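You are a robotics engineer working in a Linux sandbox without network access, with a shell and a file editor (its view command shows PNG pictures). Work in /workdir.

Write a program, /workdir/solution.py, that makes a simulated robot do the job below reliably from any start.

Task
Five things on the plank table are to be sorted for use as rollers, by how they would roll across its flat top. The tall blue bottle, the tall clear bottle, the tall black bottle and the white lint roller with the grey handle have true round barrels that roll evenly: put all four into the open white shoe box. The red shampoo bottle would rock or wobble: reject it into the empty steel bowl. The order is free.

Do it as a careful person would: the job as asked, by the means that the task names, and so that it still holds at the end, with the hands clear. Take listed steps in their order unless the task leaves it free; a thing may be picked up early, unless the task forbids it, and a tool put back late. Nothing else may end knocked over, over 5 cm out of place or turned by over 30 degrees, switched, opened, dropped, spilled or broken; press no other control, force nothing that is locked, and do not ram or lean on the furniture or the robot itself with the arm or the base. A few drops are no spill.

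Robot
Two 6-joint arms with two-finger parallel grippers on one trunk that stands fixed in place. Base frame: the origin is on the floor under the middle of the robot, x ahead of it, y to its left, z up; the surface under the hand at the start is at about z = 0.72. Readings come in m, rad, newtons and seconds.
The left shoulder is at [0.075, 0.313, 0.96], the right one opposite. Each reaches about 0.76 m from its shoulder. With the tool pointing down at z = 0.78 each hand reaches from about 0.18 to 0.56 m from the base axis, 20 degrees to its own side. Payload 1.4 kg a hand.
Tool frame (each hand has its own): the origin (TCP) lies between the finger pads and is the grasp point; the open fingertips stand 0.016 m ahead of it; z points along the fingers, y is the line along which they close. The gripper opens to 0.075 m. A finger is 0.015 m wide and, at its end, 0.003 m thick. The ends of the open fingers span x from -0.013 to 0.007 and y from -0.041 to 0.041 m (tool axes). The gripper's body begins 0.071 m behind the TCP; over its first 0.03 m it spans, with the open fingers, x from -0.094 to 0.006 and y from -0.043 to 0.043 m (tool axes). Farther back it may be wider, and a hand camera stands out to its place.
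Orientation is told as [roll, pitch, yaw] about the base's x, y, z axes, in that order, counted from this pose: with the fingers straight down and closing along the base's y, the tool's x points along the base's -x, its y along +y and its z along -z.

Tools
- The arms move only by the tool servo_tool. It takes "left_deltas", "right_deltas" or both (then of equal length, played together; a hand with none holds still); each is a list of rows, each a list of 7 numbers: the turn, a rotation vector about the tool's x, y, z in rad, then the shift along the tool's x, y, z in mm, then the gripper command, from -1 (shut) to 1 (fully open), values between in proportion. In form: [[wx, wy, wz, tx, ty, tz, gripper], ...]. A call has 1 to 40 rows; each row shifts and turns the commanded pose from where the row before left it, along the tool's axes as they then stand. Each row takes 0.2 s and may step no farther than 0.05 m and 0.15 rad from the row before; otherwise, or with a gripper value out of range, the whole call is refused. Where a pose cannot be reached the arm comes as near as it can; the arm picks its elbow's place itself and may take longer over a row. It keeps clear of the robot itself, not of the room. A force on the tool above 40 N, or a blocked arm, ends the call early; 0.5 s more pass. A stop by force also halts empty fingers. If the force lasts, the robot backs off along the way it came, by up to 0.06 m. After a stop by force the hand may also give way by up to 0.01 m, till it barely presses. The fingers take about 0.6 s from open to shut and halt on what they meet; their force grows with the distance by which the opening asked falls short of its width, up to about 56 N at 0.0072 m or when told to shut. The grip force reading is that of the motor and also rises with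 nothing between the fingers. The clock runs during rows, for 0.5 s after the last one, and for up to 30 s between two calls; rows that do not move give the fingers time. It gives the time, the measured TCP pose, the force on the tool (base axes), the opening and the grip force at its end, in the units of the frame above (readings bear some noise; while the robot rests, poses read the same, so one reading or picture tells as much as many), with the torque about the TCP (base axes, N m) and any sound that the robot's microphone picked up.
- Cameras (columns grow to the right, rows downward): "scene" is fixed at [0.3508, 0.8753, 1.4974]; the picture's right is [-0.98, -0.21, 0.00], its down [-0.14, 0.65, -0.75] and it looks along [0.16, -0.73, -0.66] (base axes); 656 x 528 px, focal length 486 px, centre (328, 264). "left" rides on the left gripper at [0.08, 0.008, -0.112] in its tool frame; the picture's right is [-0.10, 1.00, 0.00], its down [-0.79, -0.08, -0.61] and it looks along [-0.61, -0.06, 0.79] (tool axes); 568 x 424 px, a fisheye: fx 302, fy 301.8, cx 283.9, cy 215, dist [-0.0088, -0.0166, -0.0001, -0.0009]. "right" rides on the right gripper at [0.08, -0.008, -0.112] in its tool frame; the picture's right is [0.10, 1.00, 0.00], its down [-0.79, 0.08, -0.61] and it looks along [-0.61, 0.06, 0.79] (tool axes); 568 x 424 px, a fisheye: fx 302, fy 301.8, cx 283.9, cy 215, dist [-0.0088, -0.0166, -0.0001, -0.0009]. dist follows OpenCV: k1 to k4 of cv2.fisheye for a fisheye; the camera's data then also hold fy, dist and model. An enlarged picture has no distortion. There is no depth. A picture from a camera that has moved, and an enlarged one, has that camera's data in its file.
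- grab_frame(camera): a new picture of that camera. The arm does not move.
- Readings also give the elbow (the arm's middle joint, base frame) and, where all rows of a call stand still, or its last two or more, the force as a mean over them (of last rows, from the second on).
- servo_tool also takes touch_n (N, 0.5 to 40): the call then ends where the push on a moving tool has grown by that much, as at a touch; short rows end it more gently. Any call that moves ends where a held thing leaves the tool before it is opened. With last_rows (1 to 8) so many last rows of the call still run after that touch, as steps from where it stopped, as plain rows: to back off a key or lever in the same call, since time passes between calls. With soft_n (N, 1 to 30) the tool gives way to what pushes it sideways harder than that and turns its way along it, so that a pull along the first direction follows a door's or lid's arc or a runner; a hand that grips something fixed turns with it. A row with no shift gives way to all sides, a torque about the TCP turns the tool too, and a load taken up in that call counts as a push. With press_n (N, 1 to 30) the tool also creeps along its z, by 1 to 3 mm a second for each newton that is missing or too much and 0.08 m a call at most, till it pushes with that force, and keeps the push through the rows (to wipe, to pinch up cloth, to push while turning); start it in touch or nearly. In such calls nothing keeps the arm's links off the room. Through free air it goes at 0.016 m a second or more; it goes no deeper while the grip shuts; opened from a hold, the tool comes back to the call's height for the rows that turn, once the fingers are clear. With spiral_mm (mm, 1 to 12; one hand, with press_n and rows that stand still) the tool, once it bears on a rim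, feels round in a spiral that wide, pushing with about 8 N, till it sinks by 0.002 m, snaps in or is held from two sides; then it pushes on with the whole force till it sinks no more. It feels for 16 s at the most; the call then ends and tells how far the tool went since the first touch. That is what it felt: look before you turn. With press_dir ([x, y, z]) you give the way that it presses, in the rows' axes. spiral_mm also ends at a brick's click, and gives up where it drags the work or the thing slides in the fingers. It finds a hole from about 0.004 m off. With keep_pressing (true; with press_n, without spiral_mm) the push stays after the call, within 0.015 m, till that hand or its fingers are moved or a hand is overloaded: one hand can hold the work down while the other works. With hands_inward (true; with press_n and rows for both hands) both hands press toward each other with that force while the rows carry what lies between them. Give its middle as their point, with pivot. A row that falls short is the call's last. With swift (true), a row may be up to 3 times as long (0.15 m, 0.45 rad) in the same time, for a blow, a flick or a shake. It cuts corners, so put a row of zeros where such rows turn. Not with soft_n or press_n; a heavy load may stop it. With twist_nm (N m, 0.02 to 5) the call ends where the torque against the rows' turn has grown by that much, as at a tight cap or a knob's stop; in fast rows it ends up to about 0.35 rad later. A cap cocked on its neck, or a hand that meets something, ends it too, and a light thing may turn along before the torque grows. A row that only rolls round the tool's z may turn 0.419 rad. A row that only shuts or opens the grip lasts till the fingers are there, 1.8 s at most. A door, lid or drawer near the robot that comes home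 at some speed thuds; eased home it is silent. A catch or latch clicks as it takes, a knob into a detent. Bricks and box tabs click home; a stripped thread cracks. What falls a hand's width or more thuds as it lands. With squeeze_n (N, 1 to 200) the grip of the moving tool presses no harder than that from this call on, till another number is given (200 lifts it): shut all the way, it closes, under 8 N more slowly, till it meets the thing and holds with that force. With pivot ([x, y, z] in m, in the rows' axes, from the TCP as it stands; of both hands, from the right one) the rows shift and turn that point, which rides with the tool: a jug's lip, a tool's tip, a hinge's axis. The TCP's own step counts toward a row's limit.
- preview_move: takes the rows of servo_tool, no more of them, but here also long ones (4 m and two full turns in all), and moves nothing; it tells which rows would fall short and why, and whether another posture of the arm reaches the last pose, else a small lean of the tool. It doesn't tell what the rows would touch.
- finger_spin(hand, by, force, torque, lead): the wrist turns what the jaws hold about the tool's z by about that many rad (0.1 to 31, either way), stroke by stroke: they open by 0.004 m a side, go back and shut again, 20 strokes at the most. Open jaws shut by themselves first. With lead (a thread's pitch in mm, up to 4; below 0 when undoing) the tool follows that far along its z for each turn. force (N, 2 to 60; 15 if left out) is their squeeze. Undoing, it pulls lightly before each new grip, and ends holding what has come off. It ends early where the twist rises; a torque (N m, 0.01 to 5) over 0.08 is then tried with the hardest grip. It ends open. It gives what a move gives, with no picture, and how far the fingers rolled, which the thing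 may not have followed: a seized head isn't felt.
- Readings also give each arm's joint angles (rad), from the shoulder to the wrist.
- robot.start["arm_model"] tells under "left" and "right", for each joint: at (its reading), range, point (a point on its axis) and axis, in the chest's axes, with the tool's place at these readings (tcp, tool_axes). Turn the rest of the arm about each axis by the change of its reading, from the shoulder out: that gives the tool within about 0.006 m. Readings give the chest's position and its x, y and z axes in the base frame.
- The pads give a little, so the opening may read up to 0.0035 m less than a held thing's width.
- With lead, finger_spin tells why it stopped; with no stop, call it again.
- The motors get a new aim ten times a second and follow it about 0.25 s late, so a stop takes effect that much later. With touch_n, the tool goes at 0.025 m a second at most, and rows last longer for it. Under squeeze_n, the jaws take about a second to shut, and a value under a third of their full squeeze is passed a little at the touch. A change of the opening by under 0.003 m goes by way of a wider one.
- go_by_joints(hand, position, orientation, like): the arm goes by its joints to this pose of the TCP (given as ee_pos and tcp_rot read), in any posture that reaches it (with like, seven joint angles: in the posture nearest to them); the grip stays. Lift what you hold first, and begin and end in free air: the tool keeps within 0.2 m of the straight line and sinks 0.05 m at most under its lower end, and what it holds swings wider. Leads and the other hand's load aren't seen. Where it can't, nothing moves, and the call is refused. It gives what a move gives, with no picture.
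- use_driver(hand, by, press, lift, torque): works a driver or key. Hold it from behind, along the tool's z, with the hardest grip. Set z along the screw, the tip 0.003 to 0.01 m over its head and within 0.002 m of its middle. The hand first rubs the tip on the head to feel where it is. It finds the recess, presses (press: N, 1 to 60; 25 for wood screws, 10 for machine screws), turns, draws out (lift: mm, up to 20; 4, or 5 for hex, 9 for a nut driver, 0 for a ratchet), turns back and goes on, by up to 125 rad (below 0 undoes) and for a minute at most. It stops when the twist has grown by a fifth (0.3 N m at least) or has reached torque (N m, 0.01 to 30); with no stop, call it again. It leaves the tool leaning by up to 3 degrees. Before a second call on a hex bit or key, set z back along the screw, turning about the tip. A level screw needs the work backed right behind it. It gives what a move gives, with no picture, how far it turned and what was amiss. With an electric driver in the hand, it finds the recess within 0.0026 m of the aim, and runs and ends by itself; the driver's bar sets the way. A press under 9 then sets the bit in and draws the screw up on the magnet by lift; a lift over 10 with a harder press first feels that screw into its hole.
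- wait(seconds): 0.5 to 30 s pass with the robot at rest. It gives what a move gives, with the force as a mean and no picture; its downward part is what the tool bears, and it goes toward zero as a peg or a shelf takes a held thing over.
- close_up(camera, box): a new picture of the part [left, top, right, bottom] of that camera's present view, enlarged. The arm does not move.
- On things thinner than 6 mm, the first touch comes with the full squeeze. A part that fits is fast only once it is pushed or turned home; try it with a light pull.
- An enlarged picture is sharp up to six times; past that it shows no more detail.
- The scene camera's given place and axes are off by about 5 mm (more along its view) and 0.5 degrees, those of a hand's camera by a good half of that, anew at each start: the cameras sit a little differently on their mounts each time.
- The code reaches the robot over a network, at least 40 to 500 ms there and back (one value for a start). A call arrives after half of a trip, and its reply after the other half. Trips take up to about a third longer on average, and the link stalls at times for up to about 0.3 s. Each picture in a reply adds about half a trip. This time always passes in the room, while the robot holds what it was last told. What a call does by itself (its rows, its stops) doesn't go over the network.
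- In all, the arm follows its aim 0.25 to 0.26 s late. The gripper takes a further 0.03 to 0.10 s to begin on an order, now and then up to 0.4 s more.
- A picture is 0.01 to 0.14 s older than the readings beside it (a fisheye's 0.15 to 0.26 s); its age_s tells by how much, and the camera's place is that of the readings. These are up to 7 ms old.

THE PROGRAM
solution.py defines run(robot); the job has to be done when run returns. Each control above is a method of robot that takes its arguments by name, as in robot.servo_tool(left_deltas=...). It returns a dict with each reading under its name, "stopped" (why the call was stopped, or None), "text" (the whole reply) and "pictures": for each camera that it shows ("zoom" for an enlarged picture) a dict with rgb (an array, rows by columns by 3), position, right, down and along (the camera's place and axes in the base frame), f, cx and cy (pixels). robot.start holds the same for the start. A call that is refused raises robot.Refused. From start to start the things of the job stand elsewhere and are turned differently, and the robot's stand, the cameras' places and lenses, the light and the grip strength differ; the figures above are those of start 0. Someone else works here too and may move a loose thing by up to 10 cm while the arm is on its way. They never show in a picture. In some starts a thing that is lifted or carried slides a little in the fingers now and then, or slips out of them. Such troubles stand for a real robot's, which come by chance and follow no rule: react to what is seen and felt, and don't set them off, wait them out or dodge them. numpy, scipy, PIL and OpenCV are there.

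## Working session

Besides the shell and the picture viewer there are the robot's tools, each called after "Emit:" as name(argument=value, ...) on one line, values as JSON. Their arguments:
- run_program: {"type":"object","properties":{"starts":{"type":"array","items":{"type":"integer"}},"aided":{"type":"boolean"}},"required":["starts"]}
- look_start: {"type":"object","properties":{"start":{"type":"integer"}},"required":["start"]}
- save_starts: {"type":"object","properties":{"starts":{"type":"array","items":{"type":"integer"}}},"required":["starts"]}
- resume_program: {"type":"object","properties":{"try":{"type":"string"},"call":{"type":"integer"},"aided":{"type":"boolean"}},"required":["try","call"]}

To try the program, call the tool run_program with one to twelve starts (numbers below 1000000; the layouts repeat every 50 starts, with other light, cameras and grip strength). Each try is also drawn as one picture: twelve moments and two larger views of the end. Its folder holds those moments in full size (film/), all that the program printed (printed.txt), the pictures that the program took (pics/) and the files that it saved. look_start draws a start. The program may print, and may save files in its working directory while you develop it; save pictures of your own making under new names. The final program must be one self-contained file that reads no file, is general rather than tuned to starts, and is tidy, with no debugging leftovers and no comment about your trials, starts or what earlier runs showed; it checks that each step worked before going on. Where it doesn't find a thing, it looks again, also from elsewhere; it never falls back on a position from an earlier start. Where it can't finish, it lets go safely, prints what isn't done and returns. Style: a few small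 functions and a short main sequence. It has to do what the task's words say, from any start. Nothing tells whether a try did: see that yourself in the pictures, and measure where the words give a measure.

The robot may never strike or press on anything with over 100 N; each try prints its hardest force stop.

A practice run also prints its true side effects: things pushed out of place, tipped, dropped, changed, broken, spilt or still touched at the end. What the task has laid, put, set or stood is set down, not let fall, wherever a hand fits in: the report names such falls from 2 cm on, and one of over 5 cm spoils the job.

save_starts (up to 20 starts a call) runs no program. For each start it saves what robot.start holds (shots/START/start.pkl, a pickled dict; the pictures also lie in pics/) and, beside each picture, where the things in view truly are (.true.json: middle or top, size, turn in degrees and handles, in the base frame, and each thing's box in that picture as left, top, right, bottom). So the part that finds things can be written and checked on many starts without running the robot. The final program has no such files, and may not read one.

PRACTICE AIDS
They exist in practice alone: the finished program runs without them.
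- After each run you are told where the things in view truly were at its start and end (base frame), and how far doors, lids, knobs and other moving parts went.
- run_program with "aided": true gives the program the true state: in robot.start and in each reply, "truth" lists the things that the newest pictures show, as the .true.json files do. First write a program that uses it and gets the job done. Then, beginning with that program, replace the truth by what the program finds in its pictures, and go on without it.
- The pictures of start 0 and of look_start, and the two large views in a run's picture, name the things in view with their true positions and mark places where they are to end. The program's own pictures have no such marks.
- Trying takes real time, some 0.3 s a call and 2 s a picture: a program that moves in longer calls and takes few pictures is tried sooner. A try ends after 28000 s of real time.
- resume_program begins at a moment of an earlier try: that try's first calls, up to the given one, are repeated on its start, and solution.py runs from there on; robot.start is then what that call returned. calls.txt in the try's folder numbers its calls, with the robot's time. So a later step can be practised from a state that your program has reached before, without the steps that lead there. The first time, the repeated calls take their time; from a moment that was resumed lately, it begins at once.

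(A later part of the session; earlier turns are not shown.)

```bash
cd /workdir/dev; cat p2.py
```

```text
# ---------------------------------------------------------------- moving

class Setback(Exception):
    """A step that didn't work; the job goes on from a fresh look."""


def read_pose(reply, name):
    pose = shift(reply[name + "_ee_pos"])
    pose[:3, :3] = Rotation.from_euler("xyz", reply[name + "_tcp_rot"]).as_matrix() @ np.diag([-1, 1, -1])
    return pose


class Arm:
    """An arm and the mount of its camera. error: six joint offsets, then the hand's play in its own frame."""

    PLAY = [0.006] * 3 + [0.002] * 3
    SPREAD = np.array([0.016, 0.024, 0.022, 0.03, 0.026, 0.045] + PLAY)
    DRIFT, KEEP = np.array([0.001] * 6 + PLAY), np.repeat([1, 0], 6)

    def __init__(self, robot, name, side):
        self.robot, self.name, self.side, self.error = robot, name, side, np.zeros(12)
        self.note(robot.start)
        self.aim, self.opening, self.lookout = self.reading, OPEN, None

    def note(self, reply):
        self.reading, self.width = read_pose(reply, self.name), reply[self.name + "_gripper_width"]

    def pose(self, error=None):
        """Where the hand truly is."""
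        error = self.error if error is None else error
        joints = joints_for(self.side, self.reading) + error[..., :6]
        return chain(self.side, joints)[-1] @ nudge(np.eye(4), error[..., 6:])

    def as_read(self, pose):
        """What the readings show when the hand truly has this pose."""
        joints = joints_for(self.side, pose @ invert(nudge(np.eye(4), self.error[6:])))
        return chain(self.side, joints - self.error[:6])[-1]

    def correction(self, error):
        return self.pose(error) @ invert(self.reading)

    def balls(self, steps):
        return arm_balls(self.side, joints_for(self.side, self.pose()), self.width, steps)

    def send(self, aims, **options):
        """Lead the commanded pose through these aims, a row for each; returns why it was stopped, if it was."""
        aims, self.lookout = np.concatenate([self.aim[None], aims, aims[-1:]]), None
        steps = invert(aims[:-1]) @ aims[1:]
        rows = np.column_stack([Rotation.from_matrix(steps[:, :3, :3]).as_rotvec(), 1000 * steps[:, :3, 3],
                                np.full(len(steps), 2 * self.opening / OPEN - 1)])
        for first in range(0, len(rows), 40):
            reply = self.robot.servo_tool(**{self.name + "_deltas": rows[first:first + 40].tolist()}, **options)
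            self.note(reply)
            if reply["stopped"]:
                break
        self.aim = aims[apart(aims, self.reading).argmin() if reply["stopped"] else -1]
        if "out of reach" in reply["text"] or "now the measured" in reply["text"] or apart(self.aim, self.reading) > 0.045:
            self.aim = self.reading
        return reply["stopped"]

    def follow(self, way, **options):
        """Go along way(s), s from 0 to 1, in short rows that start and end gently."""
        for count in range(3, 200):
            aims = way((1 - np.cos(np.linspace(0, np.pi, count + 1))) / 2)
            steps = twist_between(aims[:-1], aims[1:])
            if norm(steps[:, :3]).max() < 0.12 and norm(steps[:, 3:]).max() < (0.005 if options else 0.03):
                break
        stopped = self.send(aims[1:], **options)
        if stopped and not options:
            raise Setback(stopped)
        return stopped

    def glide(self, aim, **options):
        start, twist = self.aim, twist_between(self.aim, aim)
        return self.follow(lambda s: nudge(start, s[:, None] * twist), **options)

    def lag(self):
        """How far the soft joints rest off the command. It holds for as long as the arm moves the same way."""
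        return twist_between(self.aim, self.reading)

    def head_for(self, pose, lag, **options):
        return self.glide(nudge(self.as_read(pose), -lag), **options)

    def grip(self, opening):
        self.opening = opening
        self.send(self.aim[None])

    def check_hold(self):
        if self.width < 0.012:
            raise Setback(f"the {self.name} hand has lost its load")


# ---------------------------------------------------------------- keeping track

class Scene:
    """Where the things and the hands are. cov is the joint uncertainty of all mounts' errors and all poses."""

    def __init__(self, robot):
        self.robot = robot
        self.arms = [Arm(robot, "left", 1), Arm(robot, "right", -1)]
        self.mounts = [Mount("scene", robot.start["pictures"]["scene"]), *self.arms]
        self.box = Box("shoe box", (0.311, 0.191, 0.116))
        self.bowl = Round("steel bowl", [(0, 0.058), (0.05, 0.088), (0.054, 0.097), (0.056, 0.097)], [(0, WHITE)],
                          [(0.0545, 1), (0.0545, -1)], hollow=True)
        self.shampoo = bottle("red shampoo bottle", 0.151, 0.101, 0.034, 0.015, RED)
        self.roller = lint_roller("lint roller")
        clear = bottle("clear bottle", 0.201, 0.132, 0.0297, 0.016, GREY)
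        black = bottle("black bottle", 0.221, 0.145, 0.0297, 0.016, BLACK)
        blue = bottle("blue bottle", 0.241, 0.157, 0.0297, 0.016, BLUE)
        self.jobs = [self.shampoo, clear, black, blue, self.roller]
        self.things = [blue, self.shampoo, self.bowl, self.box, black, self.roller, clear]
        self.held = self.holder = self.in_hand = None
        self.clutter, self.last_seen = np.zeros((0, 4)), {}
        self.forget()

    def forget(self):
        for thing in self.things:
            thing.pose = None
        for mount in self.mounts:
            mount.error = 0 * mount.SPREAD
        spreads = [mount.SPREAD for mount in self.mounts] + [np.ones(6)] * len(self.things)
        ends = np.cumsum([len(spread) for spread in spreads])
        self.parts = dict(zip(self.mounts + self.things, map(slice, [0, *ends], ends)))
        self.cov, self.moved, self.table = np.diag(np.concatenate(spreads)) ** 2, np.zeros(ends[-1]), (AREA[0], 0)

    def on_table(self, points, margin):
        """table holds the x of its near edge and the y of its middle."""
        return (points[:, 0] > self.table[0] + margin) & (np.abs(points[:, 1] - self.table[1]) < TABLE_WIDTH / 2 - margin)

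    def known(self, but=None):
        return [thing for thing in self.things if thing.pose is not None and thing is not but]

    def vessel(self, thing):
        return self.bowl if thing is self.shampoo else self.box

    def within(self, point, measure):
        """measure(vessel) for points in the box or bowl, 0 for points elsewhere."""
        return sum(measure(vessel) * vessel.contains(point) for vessel in self.known() if vessel.hollow) + 0 * point[..., 0]

    def room(self, arm, thing):
        others = [balls_of(other, other.pose) for other in self.known(but=thing)]
        return Room(np.vstack([self.clutter, *others, *(other.balls(2) for other in self.arms if other is not arm)]))

    def cover(self, views, things):
        arms = [arm.balls(6) for arm in self.arms]
        for thing in things:
            balls = np.vstack(arms + [balls_of(other, other.pose) for other in self.known(but=thing)])
            for view in views:
                view.cover(thing, balls)

    def loosen(self, owner, keep, spread):
        """Keep so much of what is known about a mount or a thing, and add this uncertainty."""
        part = self.parts[owner]
        self.cov[part] *= np.reshape(keep, (-1, 1))
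        self.cov[:, part] *= keep
        self.cov[part, part] += np.diag(spread) ** 2
        self.moved[part] *= keep

    def play(self, thing):
        """How a thing may turn and shift between two looks: one that stands or lies stays on its floor."""
        if thing is self.held or 0.05 < abs(thing.pose[2, 2]) < 0.999:
            return np.array([0.03] * 3 + [0.002] * 3)
        return np.array([1e-5, 1e-5, 0.015, 0.002, 0.002, 1e-5])

    def place(self, thing, pose):
        """Begin to track a thing anew from this pose."""
        thing.pose = pose
        if thing is self.held:
            self.in_hand = invert(self.holder.pose()) @ pose
        self.loosen(thing, 0, self.play(thing) * (1.5 if thing is self.held else 15))

    def pose_after(self, thing, steps):
        step = steps[..., self.parts[thing]]
        if thing is self.held:
            return self.holder.pose(self.holder.error + steps[..., self.parts[self.holder]]) @ nudge(self.in_hand, step)
        return nudge(thing.pose, step)

    def correct(self, step):
        self.moved += step
        for thing in self.known():
            thing.pose = self.pose_after(thing, step)
        for mount in self.mounts:
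            mount.error = mount.error + step[self.parts[mount]]
        if self.held:
            self.in_hand = invert(self.holder.pose()) @ self.held.pose

    def compare(self, view, things, reach):
        """For the outline points in a view: how they move with each unknown, how far they miss, and their weights."""
        trials, columns = 1e-3 * np.eye(len(self.cov) + 1, len(self.cov), -1), []
        back = invert(view.camera(view.mount.error + trials[:, self.parts[view.mount]]))
        for thing in things:
            seen_as = back @ self.pose_after(thing, trials)
            points, normals, misses, weights = view.misses(thing, seen_as[0], reach)
            pixels = view.pixels(apply(seen_as, points))
            columns.append(np.vstack([dot(pixels[1:] - pixels[0], normals) / 1e-3, misses, weights]))
        *slopes, misses, weights = np.hstack(columns)
        return np.array(slopes), misses, weights

    def fit(self, views):
        """Draw the outlines onto the edges by moving things and cameras; returns the new uncertainty."""
        self.cover(views, self.known())
        stiffness = np.linalg.inv(self.cov)
        for reach in (0.008, 0.006, 0.004, 0.003, 0.003, 0.002, 0.002):
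            normal, pull = stiffness.copy(), -stiffness @ self.moved
            for view in views if self.known() else []:
                slopes, misses, weights = self.compare(view, self.known(), reach)
                normal += slopes * weights @ slopes.T
                pull += slopes @ (weights * misses)
            self.correct(np.linalg.solve(normal, pull))
        return np.linalg.inv(normal)

    def line_up(self, view, cov):
        """Bring a view roughly into line with the known things, searching the ways it is least sure of."""
        def score(draws, fineness):
            steps = draws @ ways
            back = invert(view.camera(view.mount.error + steps[:, self.parts[view.mount]]))
            shown, matched = sum(view.match(thing, back @ self.pose_after(thing, steps), 0.01 * fineness) for thing in things)
            return matched - 0.35 * shown - 0.01 * dot(draws, draws)

        things, root = self.known(but=self.held), np.linalg.cholesky(cov).T
        if things:
            self.cover([view], things)
            turns, sizes, _ = np.linalg.svd(root @ self.compare(view, things, 0.002)[0], full_matrices=False)
            ways = turns.T[:8] @ root
            draws = np.vstack([np.zeros(8), 1.5 * RANDOM.normal(size=(int(np.clip(30 * sizes[0], 500, 6000)), 8))])
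            self.correct(climb(score, draws, 0.4 * np.eye(8), 5, 32) @ ways)

    def guesses(self, thing):
        """Batches of places to try a thing at, the likeliest first, each with the spread to refine it by."""
        def spots(step, headings, tilts):
            places = grid(np.arange(*AREA[:2], step), np.arange(*AREA[2:], step), headings, tilts)
            return places[self.on_table(places, 0.025)]

        standing = spots(0.009, [0], [0]), [0.004, 0.004, 0, 0]
        lying = spots(0.02, np.arange(0, 2 * np.pi, 0.26), [np.pi / 2]), [0.008, 0.008, 0.1, 0]
        leaning = spots(0.02, np.arange(0, 2 * np.pi, 0.35), [0.1, 0.3, 0.55, 0.8, 1.05, 1.3, 1.85, 2.1])
        leaning = leaning[self.within(leaning[:, :3], lambda vessel: 1) > 0], [0.008, 0.008, 0.12, 0.1]
        if thing.hollow:
            return [standing if thing is self.bowl else (spots(0.02, np.arange(0, np.pi, 0.13), [0]), [0.008, 0.008, 0.05, 0])]
        return [lying, leaning, standing] if thing is self.roller else [standing, lying, leaning]

    def search(self, views, thing):
        """The best pose for a thing on the table, and the evidence for it; far from where it was takes more."""
        def poses(places):
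            return resting(thing, places, TABLE + self.within(places[..., :3], lambda vessel: FLOOR * (not thing.hollow)))

        def score(places, fineness):
            tried = poses(places)
            taken = sum(ramp(norm(middle(thing, tried) - middle(other)), 0.05, 0.03)
                        for other in self.known(but=thing) if not (thing.hollow or other.hollow))
            far = ramp(norm(places[:, :2] - self.last_seen[thing]), 0.12, 0.4) if thing in self.last_seen else 0.3
            return evidence(views, thing, tried, 0.008 * fineness) - taken - 0.1 * len(views) * far

        found = (-1.0, None)
        for places, spread in self.guesses(thing):
            if len(places) and found[0] < 0.2 * len(views):
                place = climb(score, places, np.diag(spread))[None]
                found = max(found, (score(place, 0.3)[0], poses(place)[0]), key=lambda pair: pair[0])
        return found

    def follow_held(self, views):
        """Find how the held thing has swung about the pads and slid along itself."""
        def poses(slips):
            return hand @ turn(Y, slips[..., 0]) @ self.in_hand @ shift(slips[..., 1:] * Z)

        def score(slips, fineness):
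            return evidence(views, self.held, poses(slips), 0.006 * fineness) - 0.15 * norm(slips * [1, 20])

        self.cover(views, [self.held])
        hand, slips = self.holder.pose(), grid(np.linspace(-1.5, 1.5, 61), np.linspace(-0.024, 0.024, 13))
        self.place(self.held, poses(climb(score, slips, np.diag([0.02, 0.002]), keep=16)))

    def follow_loose(self, views, thing):
        """Take a pose close by for a thing if that fits clearly better."""
        def score(draws, fineness):
            return evidence(views, thing, nudge(thing.pose, draws * spread), 0.006 * fineness) - 0.01 * dot(draws, draws)

        spread = 5 * self.play(thing)
        best = climb(score, RANDOM.normal(size=(400, 6)), 0.4 * np.eye(6), 3, 16)
        if score(best, 0.5) > score(0 * best, 0.5) + 0.08:
            self.place(thing, nudge(thing.pose, best * spread))

    def update(self, views, things):
        """Look for those of the things that these views don't show where they were."""
        for thing in (thing for thing in things if thing is not self.held):
            self.cover(views, [thing])
            if thing.pose is not None:
                self.follow_loose(views, thing)
            shown, matched = (1, 0.35) if thing.pose is None else tally(views, thing, thing.pose, 0.004)
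            if matched < 0.58 * shown and shown > 0.3:
                value, pose = self.search(views, thing)
                if value > max(matched - 0.35 * shown, 0) + 0.15:
                    self.place(thing, pose)
                elif matched < 0.25 * shown:
                    thing.pose = None

    def votes(self, views, points, tint):
        """In how many views each point is in the open, and in how many of these it has the tint."""
        self.cover(views, [None])
        spots = [(view, view.index(view.pixels(apply(invert(view.camera()), points)))) for view in views]
        return sum((view.depths[None][index] > 2) * np.stack([np.ones(len(points)), view.tints[tint][index]]) for view, index in spots)

    def find_table(self, views):
        def wood_on(table):
            self.table = table
            return self.on_table(spots, 0) @ (wooden - 0.55 * shown)

        spots = grid(np.arange(0.2, 0.7, 0.01), np.arange(-0.85, 0.85, 0.01), [TABLE])
        shown, wooden = self.votes(views, spots, BROWN)
        self.table = max(grid(np.arange(0.245, 0.6, 0.01), np.arange(-0.205, 0.2, 0.01)), key=wood_on)

    def find_clutter(self, views):
        """Put balls round and over what is vividly coloured in all views of it, and is none of the things."""
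        points = grid(np.arange(*AREA[:2], 0.02), np.arange(*AREA[2:], 0.02), TABLE + np.arange(0.02, 0.12, 0.03))
        shown, vivid = self.votes(views, points, VIVID)
        points = points[(shown > 1) & (vivid == shown)]
        points = np.vstack([points, points + (points[:, 2:] - TABLE) * 0.6 * Z])
        self.clutter = np.column_stack([points, np.full(len(points), 0.018)])

    def find_things(self, views):
        """With nothing known: begin from each view in turn, and keep what then fits all views best."""
        tries = []
        for order in (views[first:] + views[:first] for first in range(len(views))):
            self.forget()
            for count, view in enumerate(order):
                self.line_up(view, self.fit(order[:count]))
                self.update(order[:count + 1], self.things[:4])
            self.fit(views)
            self.find_table(views)
            self.update(views, self.things)
            self.fit(views)
            value = sum(evidence(views, thing, thing.pose, 0.003) for thing in self.known())
            tries.append((value, self.table, self.moved, {thing: thing.pose for thing in self.known()}))
        self.forget()
        _, self.table, moved, poses = max(tries, key=lambda found: found[0])
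        self.correct(moved)
        for thing, pose in poses.items():
            self.place(thing, pose)

    def take_in(self, views):
        for mount in self.mounts:
            mount.error = mount.error * mount.KEEP
            self.loosen(mount, mount.KEEP, mount.DRIFT)
        for thing in self.known():
            self.loosen(thing, 1, self.play(thing))
        if self.held:
            self.follow_held([view for view in views if view.mount is self.holder])
        elif len(self.known()) < 4:
            self.find_things(views)
        for count, view in enumerate(views):
            self.line_up(view, self.fit(views[:count]))
        self.fit(views)
        self.update(views, self.things)
        self.cov, self.views = self.fit(views), views
        self.moved[:] = 0
        self.last_seen.update({thing: middle(thing)[:2] for thing in self.known()})

    def look(self):
        self.take_in([View(self.robot.grab_frame(camera=mount.name)["pictures"][mount.name], mount) for mount in self.mounts])
```

```bash
cd /workdir/dev; cat p3.py; cat p4.py
```

```text
# ---------------------------------------------------------------- planning

ROOMY, GOOD, TIGHT = 0.024, 0.013, 0.006
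BACK = 0.07


class Room:
    """How far each point of the work space is from the nearest of these balls."""

    LOW, CELLS, STEP, RANGE = np.array([0.1, -0.75, 0.7]), np.array([175, 300, 110]), 0.005, 0.075

    def __init__(self, balls):
        self.gaps = np.full(self.CELLS, self.RANGE, np.float32)
        for *centre, radius in balls:
            low, high = (self.cell(np.array(centre) + side * (radius + self.RANGE)) for side in (-1, 1))
            x, y, z = (np.float32(self.LOW[k] + self.STEP * np.arange(low[k], high[k]) - centre[k]) ** 2 for k in range(3))
            part = self.gaps[tuple(map(slice, low, high))]
            np.minimum(part, np.sqrt(x[:, None, None] + y[:, None] + z) - np.float32(radius), out=part)

    def cell(self, points):
        return np.clip((points - self.LOW) / self.STEP + 0.5, 0, self.CELLS - 1).astype(int)

    def clearance(self, balls):
        return (self.gaps[tuple(np.moveaxis(self.cell(balls[..., :3]), -1, 0))] - balls[..., 3]).min(-1)

    def ease(self, arm, joints, opening):
        """The margin that an arm has to things, to the table and to its joints' limits, in m."""
        balls = arm_balls(arm.side, joints, opening)
        over_table = (balls[..., 2] - balls[..., 3]).min(-1) - TABLE
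        return np.min([self.clearance(balls), 4 * over_table, 0.15 * slack(joints - arm.error[:6])], 0)


def grips_of(thing):
    """Tool poses in a thing's frame, and the opening that each needs."""
    heights, angles = grid(thing.holds, np.radians([-20, -5, 10, 25, 40, 55, 125, 140, 155, 170, 185])).T
    grips = shift(heights[:, None] * Z) @ turn(Y, np.pi / 2 + angles) @ shift(0.003 * X)
    return grips, np.minimum(2 * thing.radius(heights) + 0.034, OPEN)


def rise(scene, thing, poses):
    """How far a thing goes straight up from these poses, or comes straight down to them."""
    return 0.06 + scene.within(middle(thing, poses), lambda vessel: vessel.length - 0.025)


def access(scene, room, arm, thing, poses, grips, openings):
    """For each pose of a thing and each grip: the tool pose that best takes it there or leaves it, and its margin."""
    tools = poses[:, None, None] @ turn(Z, np.arange(0, 2 * np.pi, np.pi / 14)) @ grips[:, None]
    lifts = shift(rise(scene, thing, poses)[:, None, None] * np.linspace(0, 1, 3)[:, None] * Z)
    free = room.clearance(balls_of(thing, lifts @ poses[:, None])).min(-1) + 0.008
    margins = np.where((slack(joints_for(arm.side, tools)) > 0) & (free > 0)[:, None, None], free[:, None, None], -1)
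    for grip, opening in enumerate(openings):
        pose, spin = np.nonzero(margins[:, grip] > 0)
        tool = tools[pose, grip, spin][:, None]
        joints = joints_for(arm.side, np.concatenate([lifts[pose] @ tool, tool @ shift([[0, 0, -BACK / 2], [0, 0, -BACK]])], 1))
        margin = np.minimum(room.ease(arm, joints, opening).min(-1), np.minimum(free[pose], ROOMY))
        margins[pose, grip, spin] = margin - 0.001 * norm(joints[:, 0, 4:])
    best = margins.argmax(-1)
    return np.take_along_axis(tools, best[..., None, None, None], 2)[:, :, 0], margins.max(-1)


def goals_for(scene, thing):
    """The poses that a thing may end in, and a small bonus for those that keep the box's handiest corner free."""
    vessel = scene.vessel(thing)
    if vessel.pose is None:
        raise Setback(f"the {vessel.name} is out of sight")
    if thing is scene.shampoo:
        spots = grid([-0.01, 0, 0.01], [-0.01, 0, 0.01], [FLOOR])
        return vessel.pose @ shift(spots), -0.3 * norm(spots[:, :2])
    x, y = vessel.half - thing.width - 0.018
    poses = vessel.pose @ shift(grid(np.linspace(-x, x, 11), np.linspace(-y, y, 4), [FLOOR]))
    corners = apply(vessel.pose, grid([-1, 1], [-1, 1], [0]) * [*vessel.half, 0])
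    far = norm(poses[:, :3, 3] - corners[norm(corners - base_of(1)).argmin()])
    return poses, (0.04 * (far - far.max()) - 0.015 * (far < 0.14)) * (thing is not scene.roller)


def stages_for(scene, thing):
    """Poses on the table close to where a thing is: lying turned every way, and standing."""
    near = np.arange(-2, 3)
    places = np.vstack([grid(near * 0.035, near * 0.035, np.arange(0, 2 * np.pi, np.pi / 8), [np.pi / 2]),
                        grid(near * 0.06, near * 0.06, [0], [0])]) + [*middle(thing)[:2], 0, 0]
    poses = resting(thing, places)
    outside = scene.within(places[:, :3], lambda vessel: 1) == 0
    return poses[outside & scene.on_table(poses[:, :3, 3], 0.04) & scene.on_table(places, 0.06)]


def merit(margins, bonus):
    return np.where(margins > TIGHT, margins + bonus[:, None], -1)


def plan_for(scene, thing):
    """How to move a thing: (merit, arm, tool pose, opening, stages). With stages it is only laid handier."""
    grips, openings = grips_of(thing)
    rooms = [scene.room(arm, thing) for arm in scene.arms]

    def reach(poses):
        tools, margins = zip(*(access(scene, room, arm, thing, poses, grips, openings) for room, arm in zip(rooms, scene.arms)))
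        return np.array(tools), np.array(margins)

    def plan(margins, stages):
        arm, grip = np.unravel_index(margins.argmax(), margins.shape)
        return margins.max(), scene.arms[arm], tools[arm, 0, grip], openings[grip], stages

    tools, now = reach(thing.pose[None])
    goals, bonus = goals_for(scene, thing)
    ends = reach(goals)[1]
    direct = plan(merit(np.minimum(now, ends), bonus).max(1), None)
    if direct[0] > GOOD or thing.pose[2, 2] > 0.9:
        return direct
    stages = stages_for(scene, thing)
    between = reach(stages)[1]
    onward = np.minimum(between, ends.max(1, keepdims=True)).max((0, 2)) - 0.02 * norm(middle(thing, stages) - middle(thing))
    staged = plan(merit(np.minimum(now, between), onward - ROOMY).max(1), (stages, onward - ROOMY))
    return staged if staged[0] > direct[0] + 0.004 else direct


def choose(scene, things):
    """The first of the things that has a good plan, else the one with the best; the roller goes in last if it can."""
    options = []
    for thing in things:
        if thing is not scene.roller or not options:
            plan = plan_for(scene, thing)
            options += [(thing, *plan)] * bool(plan[0] > -0.03)
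            if plan[0] > GOOD:
                break
    if not options:
        raise Setback("nothing that is left can be reached")
    return max(options, key=lambda option: option[1])


def travel(scene, arm, end):
    """Go to a pose by the joints, on a way that is bent round whatever stands between."""
    room, offsets = scene.room(arm, scene.held), arm.error[:6]
    start, goal = joints_for(arm.side, np.array([arm.aim, arm.as_read(end)])) + offsets

    def joints(bends, s):
        waves = np.sin(np.pi * s[:, None] * [1, 2, 3])
        return start + s[:, None] * (goal - start) + waves @ bends.reshape(*bends.shape[:-1], 3, 6)

    def margins(bends):
        way = joints(bends, np.linspace(0, 1, 28)[1:-1])
        margin = room.ease(arm, way, max(arm.width, arm.opening))
        if scene.held:
            load = balls_of(scene.held, chain(arm.side, way)[-1] @ scene.in_hand)
            margin = np.min([margin, room.clearance(load) + 0.004, (load[..., 2] - load[..., 3]).min(-1) - TABLE + 0.01], 0)
        return margin

    def score(bends, _):
        return -((1 - margins(bends) / 0.03).clip(0) ** 2).sum(-1) - 0.05 * dot(bends / scale, bends / scale)

    def keeps(margin):
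        return margins(bends).min() >= min(margin, *margins(bends)[[0, -1]])

    bends, scale = np.zeros(18), np.outer([1, 0.5, 0.25], [0.15, 0.2, 0.25, 0.3, 0.25, 0.2]).ravel()
    for wanted in (0.028, 0.02, 0.015, TIGHT):
        if not keeps(wanted):
            bends = climb(score, np.vstack([bends, RANDOM.normal(size=(500, 18)) * scale]), 0.4 * np.diag(scale), 6, 24)
    if not keeps(0.002):
        raise Setback(f"the {arm.name} arm finds no free way")
    arm.follow(lambda s: chain(arm.side, joints(bends, s) - offsets)[-1])


# ---------------------------------------------------------------- the job

LOOKOUTS = [(0.30, 0.28, 1.10, -0.25, 0.4), (0.40, 0.16, 1.13, -0.1, 0.55), (0.42, 0.38, 1.09, -0.8, 0.5)]
ROUNDS = 18


def go_to_lookout(scene, number):
    x, y, z, heading, lean = LOOKOUTS[number]
    for arm in scene.arms:
        if arm.lookout != number:
            arm.opening = OPEN
            travel(scene, arm, shift([x, y * arm.side, z]) @ turn(Z, heading * arm.side) @ turn(Y, np.pi - lean))
            arm.lookout = number


def survey(scene):
    """Look over the table with the hands clear; from elsewhere too if something is missing."""
    for number in range(len(LOOKOUTS)):
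        go_to_lookout(scene, number)
        scene.look()
        if len(scene.known()) == len(scene.things):
            break
    scene.find_clutter(scene.views)
    go_to_lookout(scene, 0)


def look_again(scene, needed):
    """Look, and give up the step if something has been moved since it was planned."""
    before = {thing: thing.pose for thing in scene.known(but=scene.held)}
    scene.look()
    for thing, pose in before.items():
        if thing is needed if thing.pose is None else apart(pose, thing.pose) > 0.018:
            raise Setback(f"the {thing.name} is not where it was")


def let_go(scene, arm, opening):
    scene.held = None
    arm.grip(opening)
    arm.glide(arm.aim @ shift(-BACK * Z))


def reach_for(scene, arm, thing, grip):
    """Bring the open fingers round a thing. Each pass shows the lag to allow for in the next; the first stops short."""
    lag = np.zeros(6)
    for short, tolerance in ((0.6 * BACK, 0), (0, 0.004), (0, 0.005), (0, 0.008)):
        for back in (BACK, short):
            arm.head_for(thing.pose @ grip @ shift(-back * Z), lag)
        lag = arm.lag()
        if tolerance:
            look_again(scene, thing)
        if apart(arm.pose(), thing.pose @ grip) < tolerance:
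            return
    raise Setback(f"the {arm.name} hand doesn't get to the {thing.name}")


def take(scene, arm, thing, tool, opening):
    grip, arm.opening = invert(thing.pose) @ tool, opening
    travel(scene, arm, tool @ shift(-BACK * Z))
    look_again(scene, thing)
    try:
        reach_for(scene, arm, thing, grip)
        arm.grip(0)
        if abs(arm.width + 0.002 - 2 * thing.radius(grip[2, 3])) > 0.009:
            raise Setback(f"the fingers missed the {thing.name}")
    except Setback:
        let_go(scene, arm, opening)
        raise
    scene.held, scene.holder, scene.in_hand = thing, arm, invert(grip)
    arm.glide(shift(rise(scene, thing, thing.pose) * Z) @ arm.aim)


def set_down(scene, arm, tool, height):
    """Lower the held thing in stages, each making up for the last one's lag; tells whether it got down."""
    def over():
        return arm.pose()[2, 3] - tool()[2, 3]

    for stage, look in ((height - 0.02, False), (0.04, True), (0.016, False), (-0.004, False), (-0.002, False)):
        stopped = over() > stage + 0.006 and arm.head_for(shift(stage * Z) @ tool(), arm.lag(), touch_n=20)
        if look or stopped:
            arm.check_hold()
            look_again(scene, scene.vessel(scene.held))
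    return over() < 0.012


def put(scene, arm, thing, opening, targets):
    """Carry the held thing over the best of the target poses and set it down there."""
    def tool():
        return targets()[0][best] @ spin @ invert(scene.in_hand)

    scene.look()
    poses, bonus = targets()
    tools, margins = access(scene, scene.room(arm, thing), arm, thing, poses, invert(scene.in_hand)[None], [opening])
    best = merit(margins, bonus).argmax()
    if margins[best, 0] <= TIGHT:
        raise Setback(f"there is no room for the {thing.name}")
    spin, height = invert(poses[best]) @ tools[best, 0] @ scene.in_hand, rise(scene, thing, poses[best])
    hover = shift(height * Z) @ tool()
    travel(scene, arm, hover)
    look_again(scene, scene.vessel(thing))
    if apart(hover, shift(height * Z) @ tool()) > 0.03:
        raise Setback(f"the {thing.name} has shifted in the fingers")
    try:
        if not set_down(scene, arm, tool, height):
            raise Setback(f"the {thing.name} doesn't come down")
    except Setback:
        arm.glide(shift((hover[2, 3] - arm.pose()[2, 3]) * Z) @ arm.aim)
        raise
    pose = targets()[0][best] @ spin
    let_go(scene, arm, opening)
    scene.place(thing, pose)


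def move(scene, thing, _, arm, tool, opening, stages):
    """Take a thing to its vessel, or to a handier pose on the table; failing that, back onto the table."""
    spare = stages_for(scene, thing)
    back = spare, -0.1 * apart(spare, thing.pose) + 0.01 * spare[:, 2, 2]
    try:
        take(scene, arm, thing, tool, opening)
        for targets in [lambda: stages or goals_for(scene, thing)] * 4 + [lambda: back] * 3:
            try:
                return put(scene, arm, thing, opening, targets)
            except Setback as setback:
                print(setback)
                arm.check_hold()
        arm.glide(shift((TABLE - middle(thing)[2]) * Z) @ arm.aim, touch_n=20)
        let_go(scene, arm, opening)
    finally:
        if scene.held:
            scene.held = thing.pose = None


def is_done(scene, thing):
    vessel = scene.vessel(thing)
    return thing.pose is not None and vessel.pose is not None and vessel.contains(middle(thing))


def run(robot):
    scene = Scene(robot)
    for rounds_left in range(ROUNDS, -1, -1):
        try:
            survey(scene)
            left = [thing for thing in scene.jobs if not is_done(scene, thing)]
            if not left or not rounds_left:
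                break
            move(scene, *choose(scene, [thing for thing in left if thing.pose is not None]))
        except (Setback, robot.Refused) as setback:
            print(setback)
    left = [thing.name for thing in scene.jobs if not is_done(scene, thing)]
    print("Not done: " + ", ".join(left) if left else "All five things are sorted.")
```

```bash
cd /workdir/dev; cat wrap.py; echo ------; cat util.py; echo -----; cat lg.py mv.py show.py calls.py t19.py; cat mk.py build.py; ls; ls /workdir; ls /workdir/* -d
```

```text
# ================================================================ DEV LOGGING
import pickle, time, sys, copy
_NAMES={'blue bottle':'empty blue bottle','black bottle':'empty black bottle','clear bottle':'empty clear bottle','steel bowl':'bright steel rinse bowl'}
_LOG={'n':0,'truth':{}}
def _state(sc):
    return dict(poses={t.name:None if t.pose is None else t.pose.copy() for t in sc.things},
        mounts={m.name:{k:copy.deepcopy(v) for k,v in vars(m).items() if k!='robot'} for m in sc.mounts},
        held=sc.held and sc.held.name,holder=sc.holder and sc.holder.name,in_hand=sc.in_hand,clutter=sc.clutter,table=sc.table,cov=sc.cov.copy(),
        last={t.name:v for t,v in sc.last_seen.items()})
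class _Robot:
    def __init__(s,r): s.r=r; s.start=r.start; s.Refused=r.Refused; s.t=0; s.pics={}
    def __getattr__(s,k):
        def call(**kw):
            out=getattr(s.r,k)(**kw); s.t=out.get('t',s.t)
            for o in out.get('truth') or []: _LOG['truth'][o['name']]=o
            s.pics.update(out.get('pictures') or {})
            if k=='servo_tool':
                h='left' if 'left_deltas' in kw else 'right'
                _LOG.setdefault('calls',[]).append((out['t'],h,len(kw[h+'_deltas']),kw.get('touch_n'),out[h+'_ee_pos'],out[h+'_gripper_width'],out[h+'_wrist_force'],out['stopped'],out['text']))
                if 'out of reach' in out['text']: _say('REACH',[l for l in out['text'].split('\n') if 'out of reach' in l][0][:250])
                if out['stopped'] and 'as much as was asked' not in out['stopped']: _say('STOP',out['stopped'])
            return out
        return call
def _say(*a):
    with open('dev.txt','a') as f: print('%5.1f'%_LOG['robot'].t,*a,file=f)
_look=Scene.look
def _look2(sc):
    before=_state(sc);_LOG['truth']={};t0=time.process_time();_look(sc);n=_LOG['n'];_LOG['n']+=1
    tag=sys._getframe(1).f_code.co_name
    if tag=='look_again': tag=sys._getframe(2).f_code.co_name
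    pickle.dump(dict(tag=tag,before=before,after=_state(sc),pics=dict(sc.robot.pics),truth=_LOG['truth']),open('look%02d.pkl'%n,'wb'))
    out=[]
    for t in sc.things:
        o=_LOG['truth'].get(_NAMES.get(t.name,t.name))
        if t.pose is None: out.append(t.name[:3]+' ---');continue
        sc.cover(sc.views,[t]);sh,m=tally(sc.views,t,t.pose,.003)
        e='%d,%d,%d'%tuple((middle(t)-o['centre'])*1000) if o else '%d,%d,%d'%tuple(middle(t)*1000)
        out.append('%s %s %.1f/%d'%(t.name[:3],e,sh,100*m/max(sh,1e-6)))
    _say('L%02d'%n,tag[:6],'%.0fs'%(time.process_time()-t0),'|'.join(out))
Scene.look=_look2
_move=move
def move(sc,thing,m,arm,tool,opening,stages):
    g=invert(thing.pose)@tool
    _say('MOVE',thing.name,arm.name,'merit %.0f'%(m*1000),'h %.3f'%g[2,3],'gamma %.0f'%np.degrees(np.arctan2(-g[2,2],-g[2,0])),'staged' if stages else '')
    return _move(sc,thing,m,arm,tool,opening,stages)
_reach_for=reach_for
def reach_for(sc,arm,thing,grip):
    _reach_for(sc,arm,thing,grip);g=thing.pose@grip
    _say('GRASP off',(1000*(invert(g)@arm.pose())[:3,3]).round(1),'rot %.0f'%(1000*norm(twist_between(g,arm.pose())[:3])))
_let_go=let_go
def let_go(sc,arm,opening):
    if sc.held: P=arm.pose()@sc.in_hand;_say('RELEASE',sc.held.name,'at',(P[:3,3]*1000).round(),'tilt %.1f'%np.degrees(np.arccos(P[2,2])),'w',arm.width)
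    return _let_go(sc,arm,opening)
_init=Setback.__init__
def _init2(s,*a): _say('SETBACK',*a);_init(s,*a)
Setback.__init__=_init2
_run=run
def run(robot):
    _LOG['robot']=_Robot(robot);t0=time.time()
    pickle.dump(robot.start,open('start.pkl','wb'))
    try: _run(_LOG['robot'])
    finally:
        pickle.dump(_LOG.get('calls'),open('calls.pkl','wb'));_say('END real %.0fs cpu %.0fs'%(time.time()-t0,time.process_time()))
------
import sys,json,pickle,time
sys.path.insert(0,'/workdir/dev');sys.path.insert(0,'/workdir')
import numpy as np,cv2
np.set_printoptions(suppress=True,linewidth=220)
from mont import mont
NAMES={'blue bottle':'empty blue bottle','black bottle':'empty black bottle','clear bottle':'empty clear bottle','steel bowl':'bright steel rinse bowl'}
def truth_of(s):
    T={}
    for c in('scene','left','right'):
        for o in json.load(open(f'/workdir/shots/{s}/pics/000_{c}.true.json'))['things']: T[o['name']]=o
    return T
class Fake:
    def __init__(s,d): s.start=d
def overlay(S,sc,view,z=1):
    im=(255*(view.rgb[...,::-1]/255.)**.7).astype(np.uint8);im=cv2.resize(im,None,fx=z,fy=z,interpolation=cv2.INTER_CUBIC)
    sc.cover([view],sc.known())
    for t in sc.known():
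        _,px,n,far,shown,tint=view.trace(t,S.invert(view.camera())@t.pose)
        for (u,v),s,c in zip(px,shown,tint):
            if abs(u)<2000 and abs(v)<2000: cv2.circle(im,(int(((u+.5)*z-.5)*16),int(((v+.5)*z-.5)*16)),20 if s else 10,((0,255,0) if c>.5 else (0,255,255)) if s else (0,0,255),-1,cv2.LINE_AA,4)
    return im
def true_pose(S,t,o):
    c=np.array(o['centre']);y=np.radians(o['yaw'])
    if t.name=='lint roller': return S.resting(t,np.array([c[0],c[1],y+np.pi,np.pi/2]))
    return S.shift([c[0],c[1],.72])@S.turn(S.Z,y if t.name=='shoe box' else 0.)
def restore(S,start,st,only_readings=False):
    import copy
    sc=S.Scene(Fake(start));by={t.name:t for t in sc.things}
    for m in sc.mounts:
        for k,v in st['mounts'][m.name].items():
            if not only_readings or k in('reading','width','aim','opening'): setattr(m,k,copy.deepcopy(v))
    if not only_readings:
        for t in sc.things:
            t.pose=st['poses'][t.name]
        sc.held=by.get(st['held']);sc.holder={a.name:a for a in sc.arms}.get(st['holder']);sc.in_hand=st['in_hand'];sc.clutter=st['clutter'];sc.table=st['table'];sc.cov=st['cov'].copy();sc.last_seen={by[k]:v for k,v in st['last'].items()}
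    return sc
def report(S,sc,T):
    out=[];sc.cover(sc.views,sc.known())
    for t in sc.things:
        o=T.get(NAMES.get(t.name,t.name))
        if t.pose is None: out.append(t.name[:3]+' ---');continue
        sh,m=S.tally(sc.views,t,t.pose,.003)
        e='%d,%d'%tuple((S.middle(t)-o['centre'])[:2]*1000) if o else '?'
        out.append('%s %s %.1f/%d'%(t.name[:3],e,sh,100*m/max(sh,1e-6)))
    return '|'.join(out)
def surveys():
    import glob
    out=[]
    for f in sorted(glob.glob('/workdir/runs/*/survey.pkl')):
        start,data=pickle.load(open(f,'rb'));s=int(f.split('start')[1].split('/')[0])
        out.append((s,start,data,truth_of(s%50)))
    for f in sorted(glob.glob('/workdir/runs/*/look00.pkl')):
        s=int(f.split('start')[1].split('/')[0])
        if s not in [o[0] for o in out] and s%50<30: out.append((s,pickle.load(open(f.replace('look00','start'),'rb')),[pickle.load(open(f,'rb'))],truth_of(s%50)))
    return out
-----
import sys,re
# lg.py RUN t0 t1 things
keep=sys.argv[4].split(',')
for l in open(f'/workdir/runs/{sys.argv[1]}/dev.txt'):
    l=l.rstrip();t=float(l.split()[0])
    if float(sys.argv[2])<=t<=float(sys.argv[3]):
        m=re.match(r'(\s*\S+ L\d+ \S+) \S+ (.*)',l)
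        print(m.group(1)+' '+'|'.join(p for p in m.group(2).split('|') if p[:3] in keep) if m else l[:130])
from util import *
import glob
for R in sorted(glob.glob('/workdir/runs/%s*'%sys.argv[1])):
    last={};out=[]
    for f in sorted(glob.glob(R+'/look*.pkl'),key=lambda f:int(f.split('look')[1][:-4])):
        d=pickle.load(open(f,'rb'));held=NAMES.get(d['after']['held'],d['after']['held'])
        for n,o in d['truth'].items():
            if n=='lid' or 'peg' in n: continue
            c=np.array(o['centre'])
            if n in last and last[n] is not None and n!=held and np.linalg.norm(c-last[n])>.003: out.append('L%s %s %s %s'%(f.split('look')[1][:-4],d['tag'][:5],n.replace('empty ','')[:5],','.join('%d'%x for x in ((c-last[n])*1000).round())))
            last[n]=None if n==held else c
    print(R.split('/')[-1],' | '.join(out[:14]))
from util import *
import sol as S
# show.py out zoom RUN:N:cam[:thing] ...   cam in s,l,r,h(holder); crop round thing if given
ims=[];z=float(sys.argv[1])
for a in sys.argv[3:]:
    run,n,cams,*th=a.split(':');R='/workdir/runs/'+run
    start=pickle.load(open(R+'/start.pkl','rb'));d=pickle.load(open(R+'/look%02d.pkl'%int(n),'rb'))
    sc=restore(S,start,d['after'])
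    for c in cams:
        m=sc.holder if c=='h' else sc.mounts['slr'.index(c)]
        v=S.View(d['pics'][m.name],m);zz=z*(2 if th and m is sc.mounts[0] else 1);im=overlay(S,sc,v,zz)
        if th:
            t=[t for t in sc.things if t.name.startswith(th[0])][0]
            u,w=np.clip(v.pixels(S.apply(S.invert(v.camera()),S.middle(t)[None]))[0],0,v.size)*zz;u,w=int(u),int(w)
            im=cv2.copyMakeBorder(im,230,230,230,230,0)[w:w+460,u:u+460].copy()
        cv2.putText(im,a[4:]+' '+c,(4,14),0,.5,(255,255,0),1);ims.append(im)
mont(ims,int(sys.argv[2]),'m1.png',1)
import pickle,sys
C=pickle.load(open(f'/workdir/runs/{sys.argv[1]}/calls.pkl','rb'))
for c in C:
    if float(sys.argv[2])<=c[0]<=float(sys.argv[3]): print(c[0],c[1][0],c[2],c[3],c[4],c[5],c[6],(c[7] or '')[11:17])
from util import *
import sol as S,glob
for R in sorted(glob.glob('/workdir/runs/%s*'%sys.argv[1])):
    start=pickle.load(open(R+'/start.pkl','rb'));last=None;print(R[-11:],end='')
    for f in sorted(glob.glob(R+'/look*.pkl'),key=lambda f:int(f.split('look')[1][:-4]))[:60]:
        d=pickle.load(open(f,'rb'))
        if not d['after']['held']: last=None;continue
        sc=restore(S,start,d['after']);t=sc.held;o=d['truth'].get(NAMES.get(t.name,t.name))
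        if not o: continue
        g=np.median([S.middle(u)-d['truth'][NAMES.get(u.name,u.name)]['centre'] for u in sc.known(but=t) if NAMES.get(u.name,u.name) in d['truth']],0)
        if last!=t.name: print('\n  ',t.name[:3],f.split('look')[1][:-4],'w%.1f'%(sc.holder.width*1000),end=': ');last=t.name;H0=d['before']['in_hand']
        c=S.apply(S.invert(sc.holder.pose()@H0),(o['centre']+g*[1,1,0])[None])[0]-[0,0,t.length/2]
        print('%d,%d,%d'%tuple((c*1000).round()),end=' ')
    print()
import sys
from build import build
src=build()
if 'clean' not in sys.argv: src+=open('/workdir/dev/wrap.py').read()
for f in sys.argv[1:]:
    if f.endswith('.py'): src+=open(f).read()
open('/workdir/solution.py','w').write(src)
import os
def build():
    src=''.join(open(f'/workdir/dev/{p}.py').read() for p in('p1','p2','p3','p4') if os.path.exists(f'/workdir/dev/{p}.py'))
    open('/workdir/dev/sol.py','w').write(src)
    return src
base.py
build.py
cal.py
calls.py
cams.pkl
e1.py
e2.py
kin.py
lg.py
m1.png
m2.png
m3.png
mk.py
mont.py
mv.py
o1.txt
o2.txt
old1
p1.py
p2.py
p3.py
p4.py
show.py
sol.py
summ.py
t1.py
t10.py
t11.py
t12.py
t13.py
t14.py
t15.py
t16.py
t17.py
t18.py
t19.py
t2.py
t3.py
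t4.py
t5.py
t6.py
t7.py
t8.py
t9.py
util.py
wrap.py
dev
pics
runs
shots
solution.py
start0
/workdir/dev
/workdir/pics
/workdir/runs
/workdir/shots
/workdir/solution.py
/workdir/start0
```

```bash
cd /workdir/dev; ls ../runs | tail -20; python3 mv.py 010; python3 t19.py 010
```

```text
008_start24
008_start25
009_start12
009_start14
009_start17
009_start18
009_start20
009_start3
009_start5
009_start50
009_start6
009_start7
009_start8
009_start9
010_start0
010_start11
010_start2
010_start25
010_start27
010_start8
010_start0 L12 put shoel -98,-7,0 | L15 set_d shoe  5,0,0 | L15 set_d clear 5,0,0 | L16 surve shoe  43,1,0 | L16 surve clear 44,2,0 | L30 put shoel 98,7,0 | L37 take lint  46,52,0
010_start11 L24 put shoe  0,-9,0 | L31 put shoe  10,1,0 | L40 set_d shoe  -27,1,0 | L40 set_d clear -37,0,0 | L41 put shoe  -12,1,0 | L41 put clear -14,2,0 | L45 put shoe  -87,13,0 | L45 put clear -119,17,0 | L45 put blue  -28,23,0 | L46 put shoe  -28,10,29 | L46 put clear -66,24,0 | L46 put blue  -509,321,-809 | L48 surve lint  -3,19,0 | L48 surve shoe  -191,-33,-652
010_start2 L20 take shoel -98,-7,0 | L21 reach shoel 98,7,0 | L23 put shoel -98,-7,0 | L27 set_d shoel 98,7,0 | L29 take lint  16,48,0 | L65 set_d shoe  -9,-3,0 | L65 set_d black -8,-2,0 | L65 set_d clear -12,-3,0 | L65 set_d blue  -4,-4,0 | L66 put shoe  -6,0,0 | L66 put black -5,1,0 | L66 put clear -7,1,0 | L66 put blue  -3,0,0 | L69 put shoel -98,-7,0
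010_start25 L18 set_d shoe  -5,-2,0 | L18 set_d clear 0,0,3 | L19 put shoe  -47,-31,0 | L19 put clear -47,-7,-3 | L20 put shoe  -6,-2,0 | L20 put clear -8,-1,0 | L26 surve shoe  -13,-3,0 | L26 surve clear -53,53,0 | L35 set_d black -15,9,0 | L35 set_d clear -15,7,-1 | L36 surve shoe  -2,-5,0 | L36 surve black 1,-7,-1 | L36 surve clear -2,-4,0 | L37 take shoel 98,7,0
010_start27 L24 set_d clear -3,0,0 | L26 take shoel 98,8,0
010_start8 L25 set_d shoel 98,7,0 | L26 put shoel -98,-7,0 | L40 reach shoel 98,7,0 | L42 put shoel -98,-7,0 | L44 set_d shoel 98,7,0 | L53 reach lint  -7,90,0
/010_start0
   cle 04 w30.4: 2,-1,0 3,-5,1 1,-4,-1 
   bla 11 w30.4: 4,-2,2 1,-5,3 2,-5,3 1,-1,2 -13,5,3 
   red 21 w27.7: -7,0,-4 -9,0,-3 -9,-2,-3 
   blu 29 w30.0: 3,-1,-3 0,-5,-3 1,-5,-3 0,-7,-3 1,-7,-1 
010_start11
   red 04 w28.5: -3,0,-5 -4,-1,-6 -4,-1,-7 
   cle 11 w30.6: 2,0,-3 2,3,0 2,2,-3 1,0,-3 -1,0,-3 1,2,-4 0,1,-4 0,2,-3 1,3,-4 1,2,-4 1,2,-3 1,1,-3 1,2,-4 1,1,-3 2,1,-3 
   cle 30 w30.4: -1,0,-1 -2,3,-1 -2,2,-2 
   bla 38 w30.2: -2,2,-4 -7,1,-3 -18,13,-1 -26,17,-3 -25,17,-1 -25,17,-1 -25,17,-1 -15,6,32 -20,14,5 -19,14,4 
/010_start2
   red 04 w27.0: -3,0,2 -5,0,5 -8,3,4 
   cle 10 w30.4: 1,2,-4 -2,0,-4 0,1,-4 
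   bla 16 w30.4: 2,-1,-1 -1,-1,1 3,-3,-1 
   blu 23 w30.4: 1,2,-2 1,1,-1 2,0,-1 2,0,-1 1,0,1 
   lin 34 w50.8: 1,-1,0 2,-2,-1 2,-3,-1 2,-3,-1 2,-3,-1 2,-2,-1 2,-2,-1 1,-3,-1 2,-2,-1 2,-2,0 1,-3,-1 2,-1,-1 3,-1,-1 2,-1,0 3,-1,-2 2,-1,-1 
   lin 54 w50.8: 2,-1,-3 1,2,0 8,2,0 9,2,-1 8,-2,0 8,-1,1 
010_start25
   red 04 w28.1: -7,3,-4 -5,4,-4 -5,4,-5 
   cle 10 w30.6: 3,1,0 5,2,0 4,0,-1 
   bla 16 w30.2: -1,1,0 -3,4,-1 -2,4,-1 -14,-3,0 -10,-1,1 -10,-1,1 -11,-1,1 -11,-1,1 -11,0,1 -11,0,1 
   blu 33 w30.2: -5,1,-1 -2,4,1 -2,3,1 
   lin 49 w29.2: 2,-3,14 2,17,4 2,18,4 
   lin 56 w28.8: -2,18,9 -21,-5,1 -24,-4,6 -24,-5,4 
010_start27
   red 03 w28.4: -3,-2,-3 -1,-1,-5 0,-1,-5 
   cle 10 w30.4: -1,0,-2 0,0,-1 -1,0,-1 
   bla 16 w30.4: 0,1,-4 1,-2,-4 -1,-1,-5 
   blu 22 w30.4: -1,1,-1 -1,0,-1 1,-2,-3 
   lin 29 w0.0: 44,1,3 
   lin 33 w29.7: -4,1,1 5,3,4 7,2,3 
/010_start8
   red 03 w28.5: -5,-2,-2 -7,-5,-3 -7,-6,-3 
   cle 10 w30.3: 0,6,-2 -4,3,7 0,0,9 -1,2,4 -3,2,5 1,3,7 -1,4,3 -1,3,3 3,3,5 
   bla 23 w30.3: 3,8,-1 5,1,7 4,0,0 6,1,3 3,5,2 4,12,-41 -3,8,10 -3,8,10 -2,7,10 -1,8,-6 6,5,-37 5,5,-38 3,6,-14 
   blu 42 w30.3: 3,3,-4 -1,1,2 0,1,-4 
```

```bash
cd /workdir/dev; grep -n "L1[0-9] \|MOVE\|RELEASE\|SETBACK" ../runs/010_start0/dev.txt | cut -c1-170 | sed -n 3,22p; python3 show.py 1 3 010_start0:13:sh:bla 010_start0:14:sh:bla 010_start0:15:sh:bla
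```

```text
12:102.9 MOVE black bottle left merit 18 h 0.207 gamma 10 
15:130.3 L10 reach_ 2s blu -2,-1,1 1.6/94|red -4,-2,1 1.6/84|ste -4,-1,0 1.3/92|sho -2,-2,0 1.2/88|bla -3,-2,1 1.6/95|lin -1,0,0 1.2/88|cle 0,-4,-1 0.8/92
17:136.9 L11 put 2s blu -2,-1,1 1.8/95|red -4,-3,1 1.6/88|ste -4,-2,0 1.2/96|sho -2,-2,0 1.1/86|bla -2,-2,1 1.7/89|lin -1,0,0 1.2/88|cle 0,-4,-1 0.9/92
18:148.0 L12 put 2s blu -2,-1,1 2.0/94|red -4,-2,1 1.9/81|ste -4,-2,0 1.5/97|sho -2,-2,0 1.2/84|bla 16,2,0 1.2/39|lin -1,0,0 1.2/89|cle -1,-4,-1 1.0/90
19:148.0 SETBACK the black bottle has shifted in the fingers
20:148.0 L13 put 2s blu -2,-1,1 2.0/94|red -4,-2,1 1.9/81|ste -4,-2,0 1.5/96|sho -2,-2,0 1.2/82|bla 16,2,0 1.2/37|lin -1,0,0 1.2/89|cle 0,-4,-1 1.0/90
21:157.8 L14 put 2s blu -2,-1,1 2.0/94|red -4,-2,1 1.9/74|ste -4,-1,0 2.0/96|sho -2,-3,0 1.2/82|bla 14,-5,-10 2.2/35|lin -1,0,0 1.2/88|cle 0,-4,-1 1.0/92
22:170.0 L15 set_do 2s blu -2,0,1 2.0/95|red -4,-2,1 2.0/79|ste -4,-1,0 1.8/96|sho -4,-2,0 1.3/79|bla 16,-5,-18 1.7/32|lin -1,0,0 1.2/90|cle -3,-3,-1 0.9/88
23:178.4 RELEASE black bottle at [569. 156. 725.] tilt 1.4 w 0.0304
24:186.5 L16 survey 5s blu -2,0,1 3.0/94|red -4,-2,1 2.9/83|ste -4,-1,0 2.9/94|sho -18,-2,0 1.6/55|bla ---|lin -1,0,0 2.3/87|cle -12,0,-1 1.7/70
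25:198.4 L17 survey 5s blu -1,0,1 2.3/94|red -2,-1,1 2.6/79|ste -2,-1,0 2.4/94|sho 0,0,0 1.9/83|bla ---|lin 0,1,0 2.1/90|cle -2,-1,-1 2.0/88
28:210.1 L18 survey 5s blu -1,1,1 3.0/95|red -1,0,1 2.2/80|ste 0,0,0 1.4/89|sho 0,0,0 2.0/83|bla ---|lin -1,1,0 1.8/84|cle 0,0,-1 1.8/90
29:221.3 MOVE red shampoo bottle right merit 24 h 0.138 gamma 55 
30:226.2 L19 take 5s blu 0,1,1 3.0/94|red 0,0,1 2.8/82|ste 1,1,0 1.6/91|sho 0,2,0 1.7/83|bla ---|lin 0,2,0 2.5/83|cle 1,0,-1 1.4/90
36:283.1 RELEASE red shampoo bottle at [ 522. -328.  727.] tilt 0.9 w 0.0274
42:330.3 MOVE blue bottle left merit 16 h 0.227 gamma 10 
48:368.9 SETBACK the red shampoo bottle is not where it was
52:411.5 RELEASE blue bottle at [758. 260. 723.] tilt 0.4 w 0.03
58:465.3 MOVE lint roller left merit 20 h 0.068 gamma 170 staged
60:473.8 SETBACK the lint roller is not where it was
```

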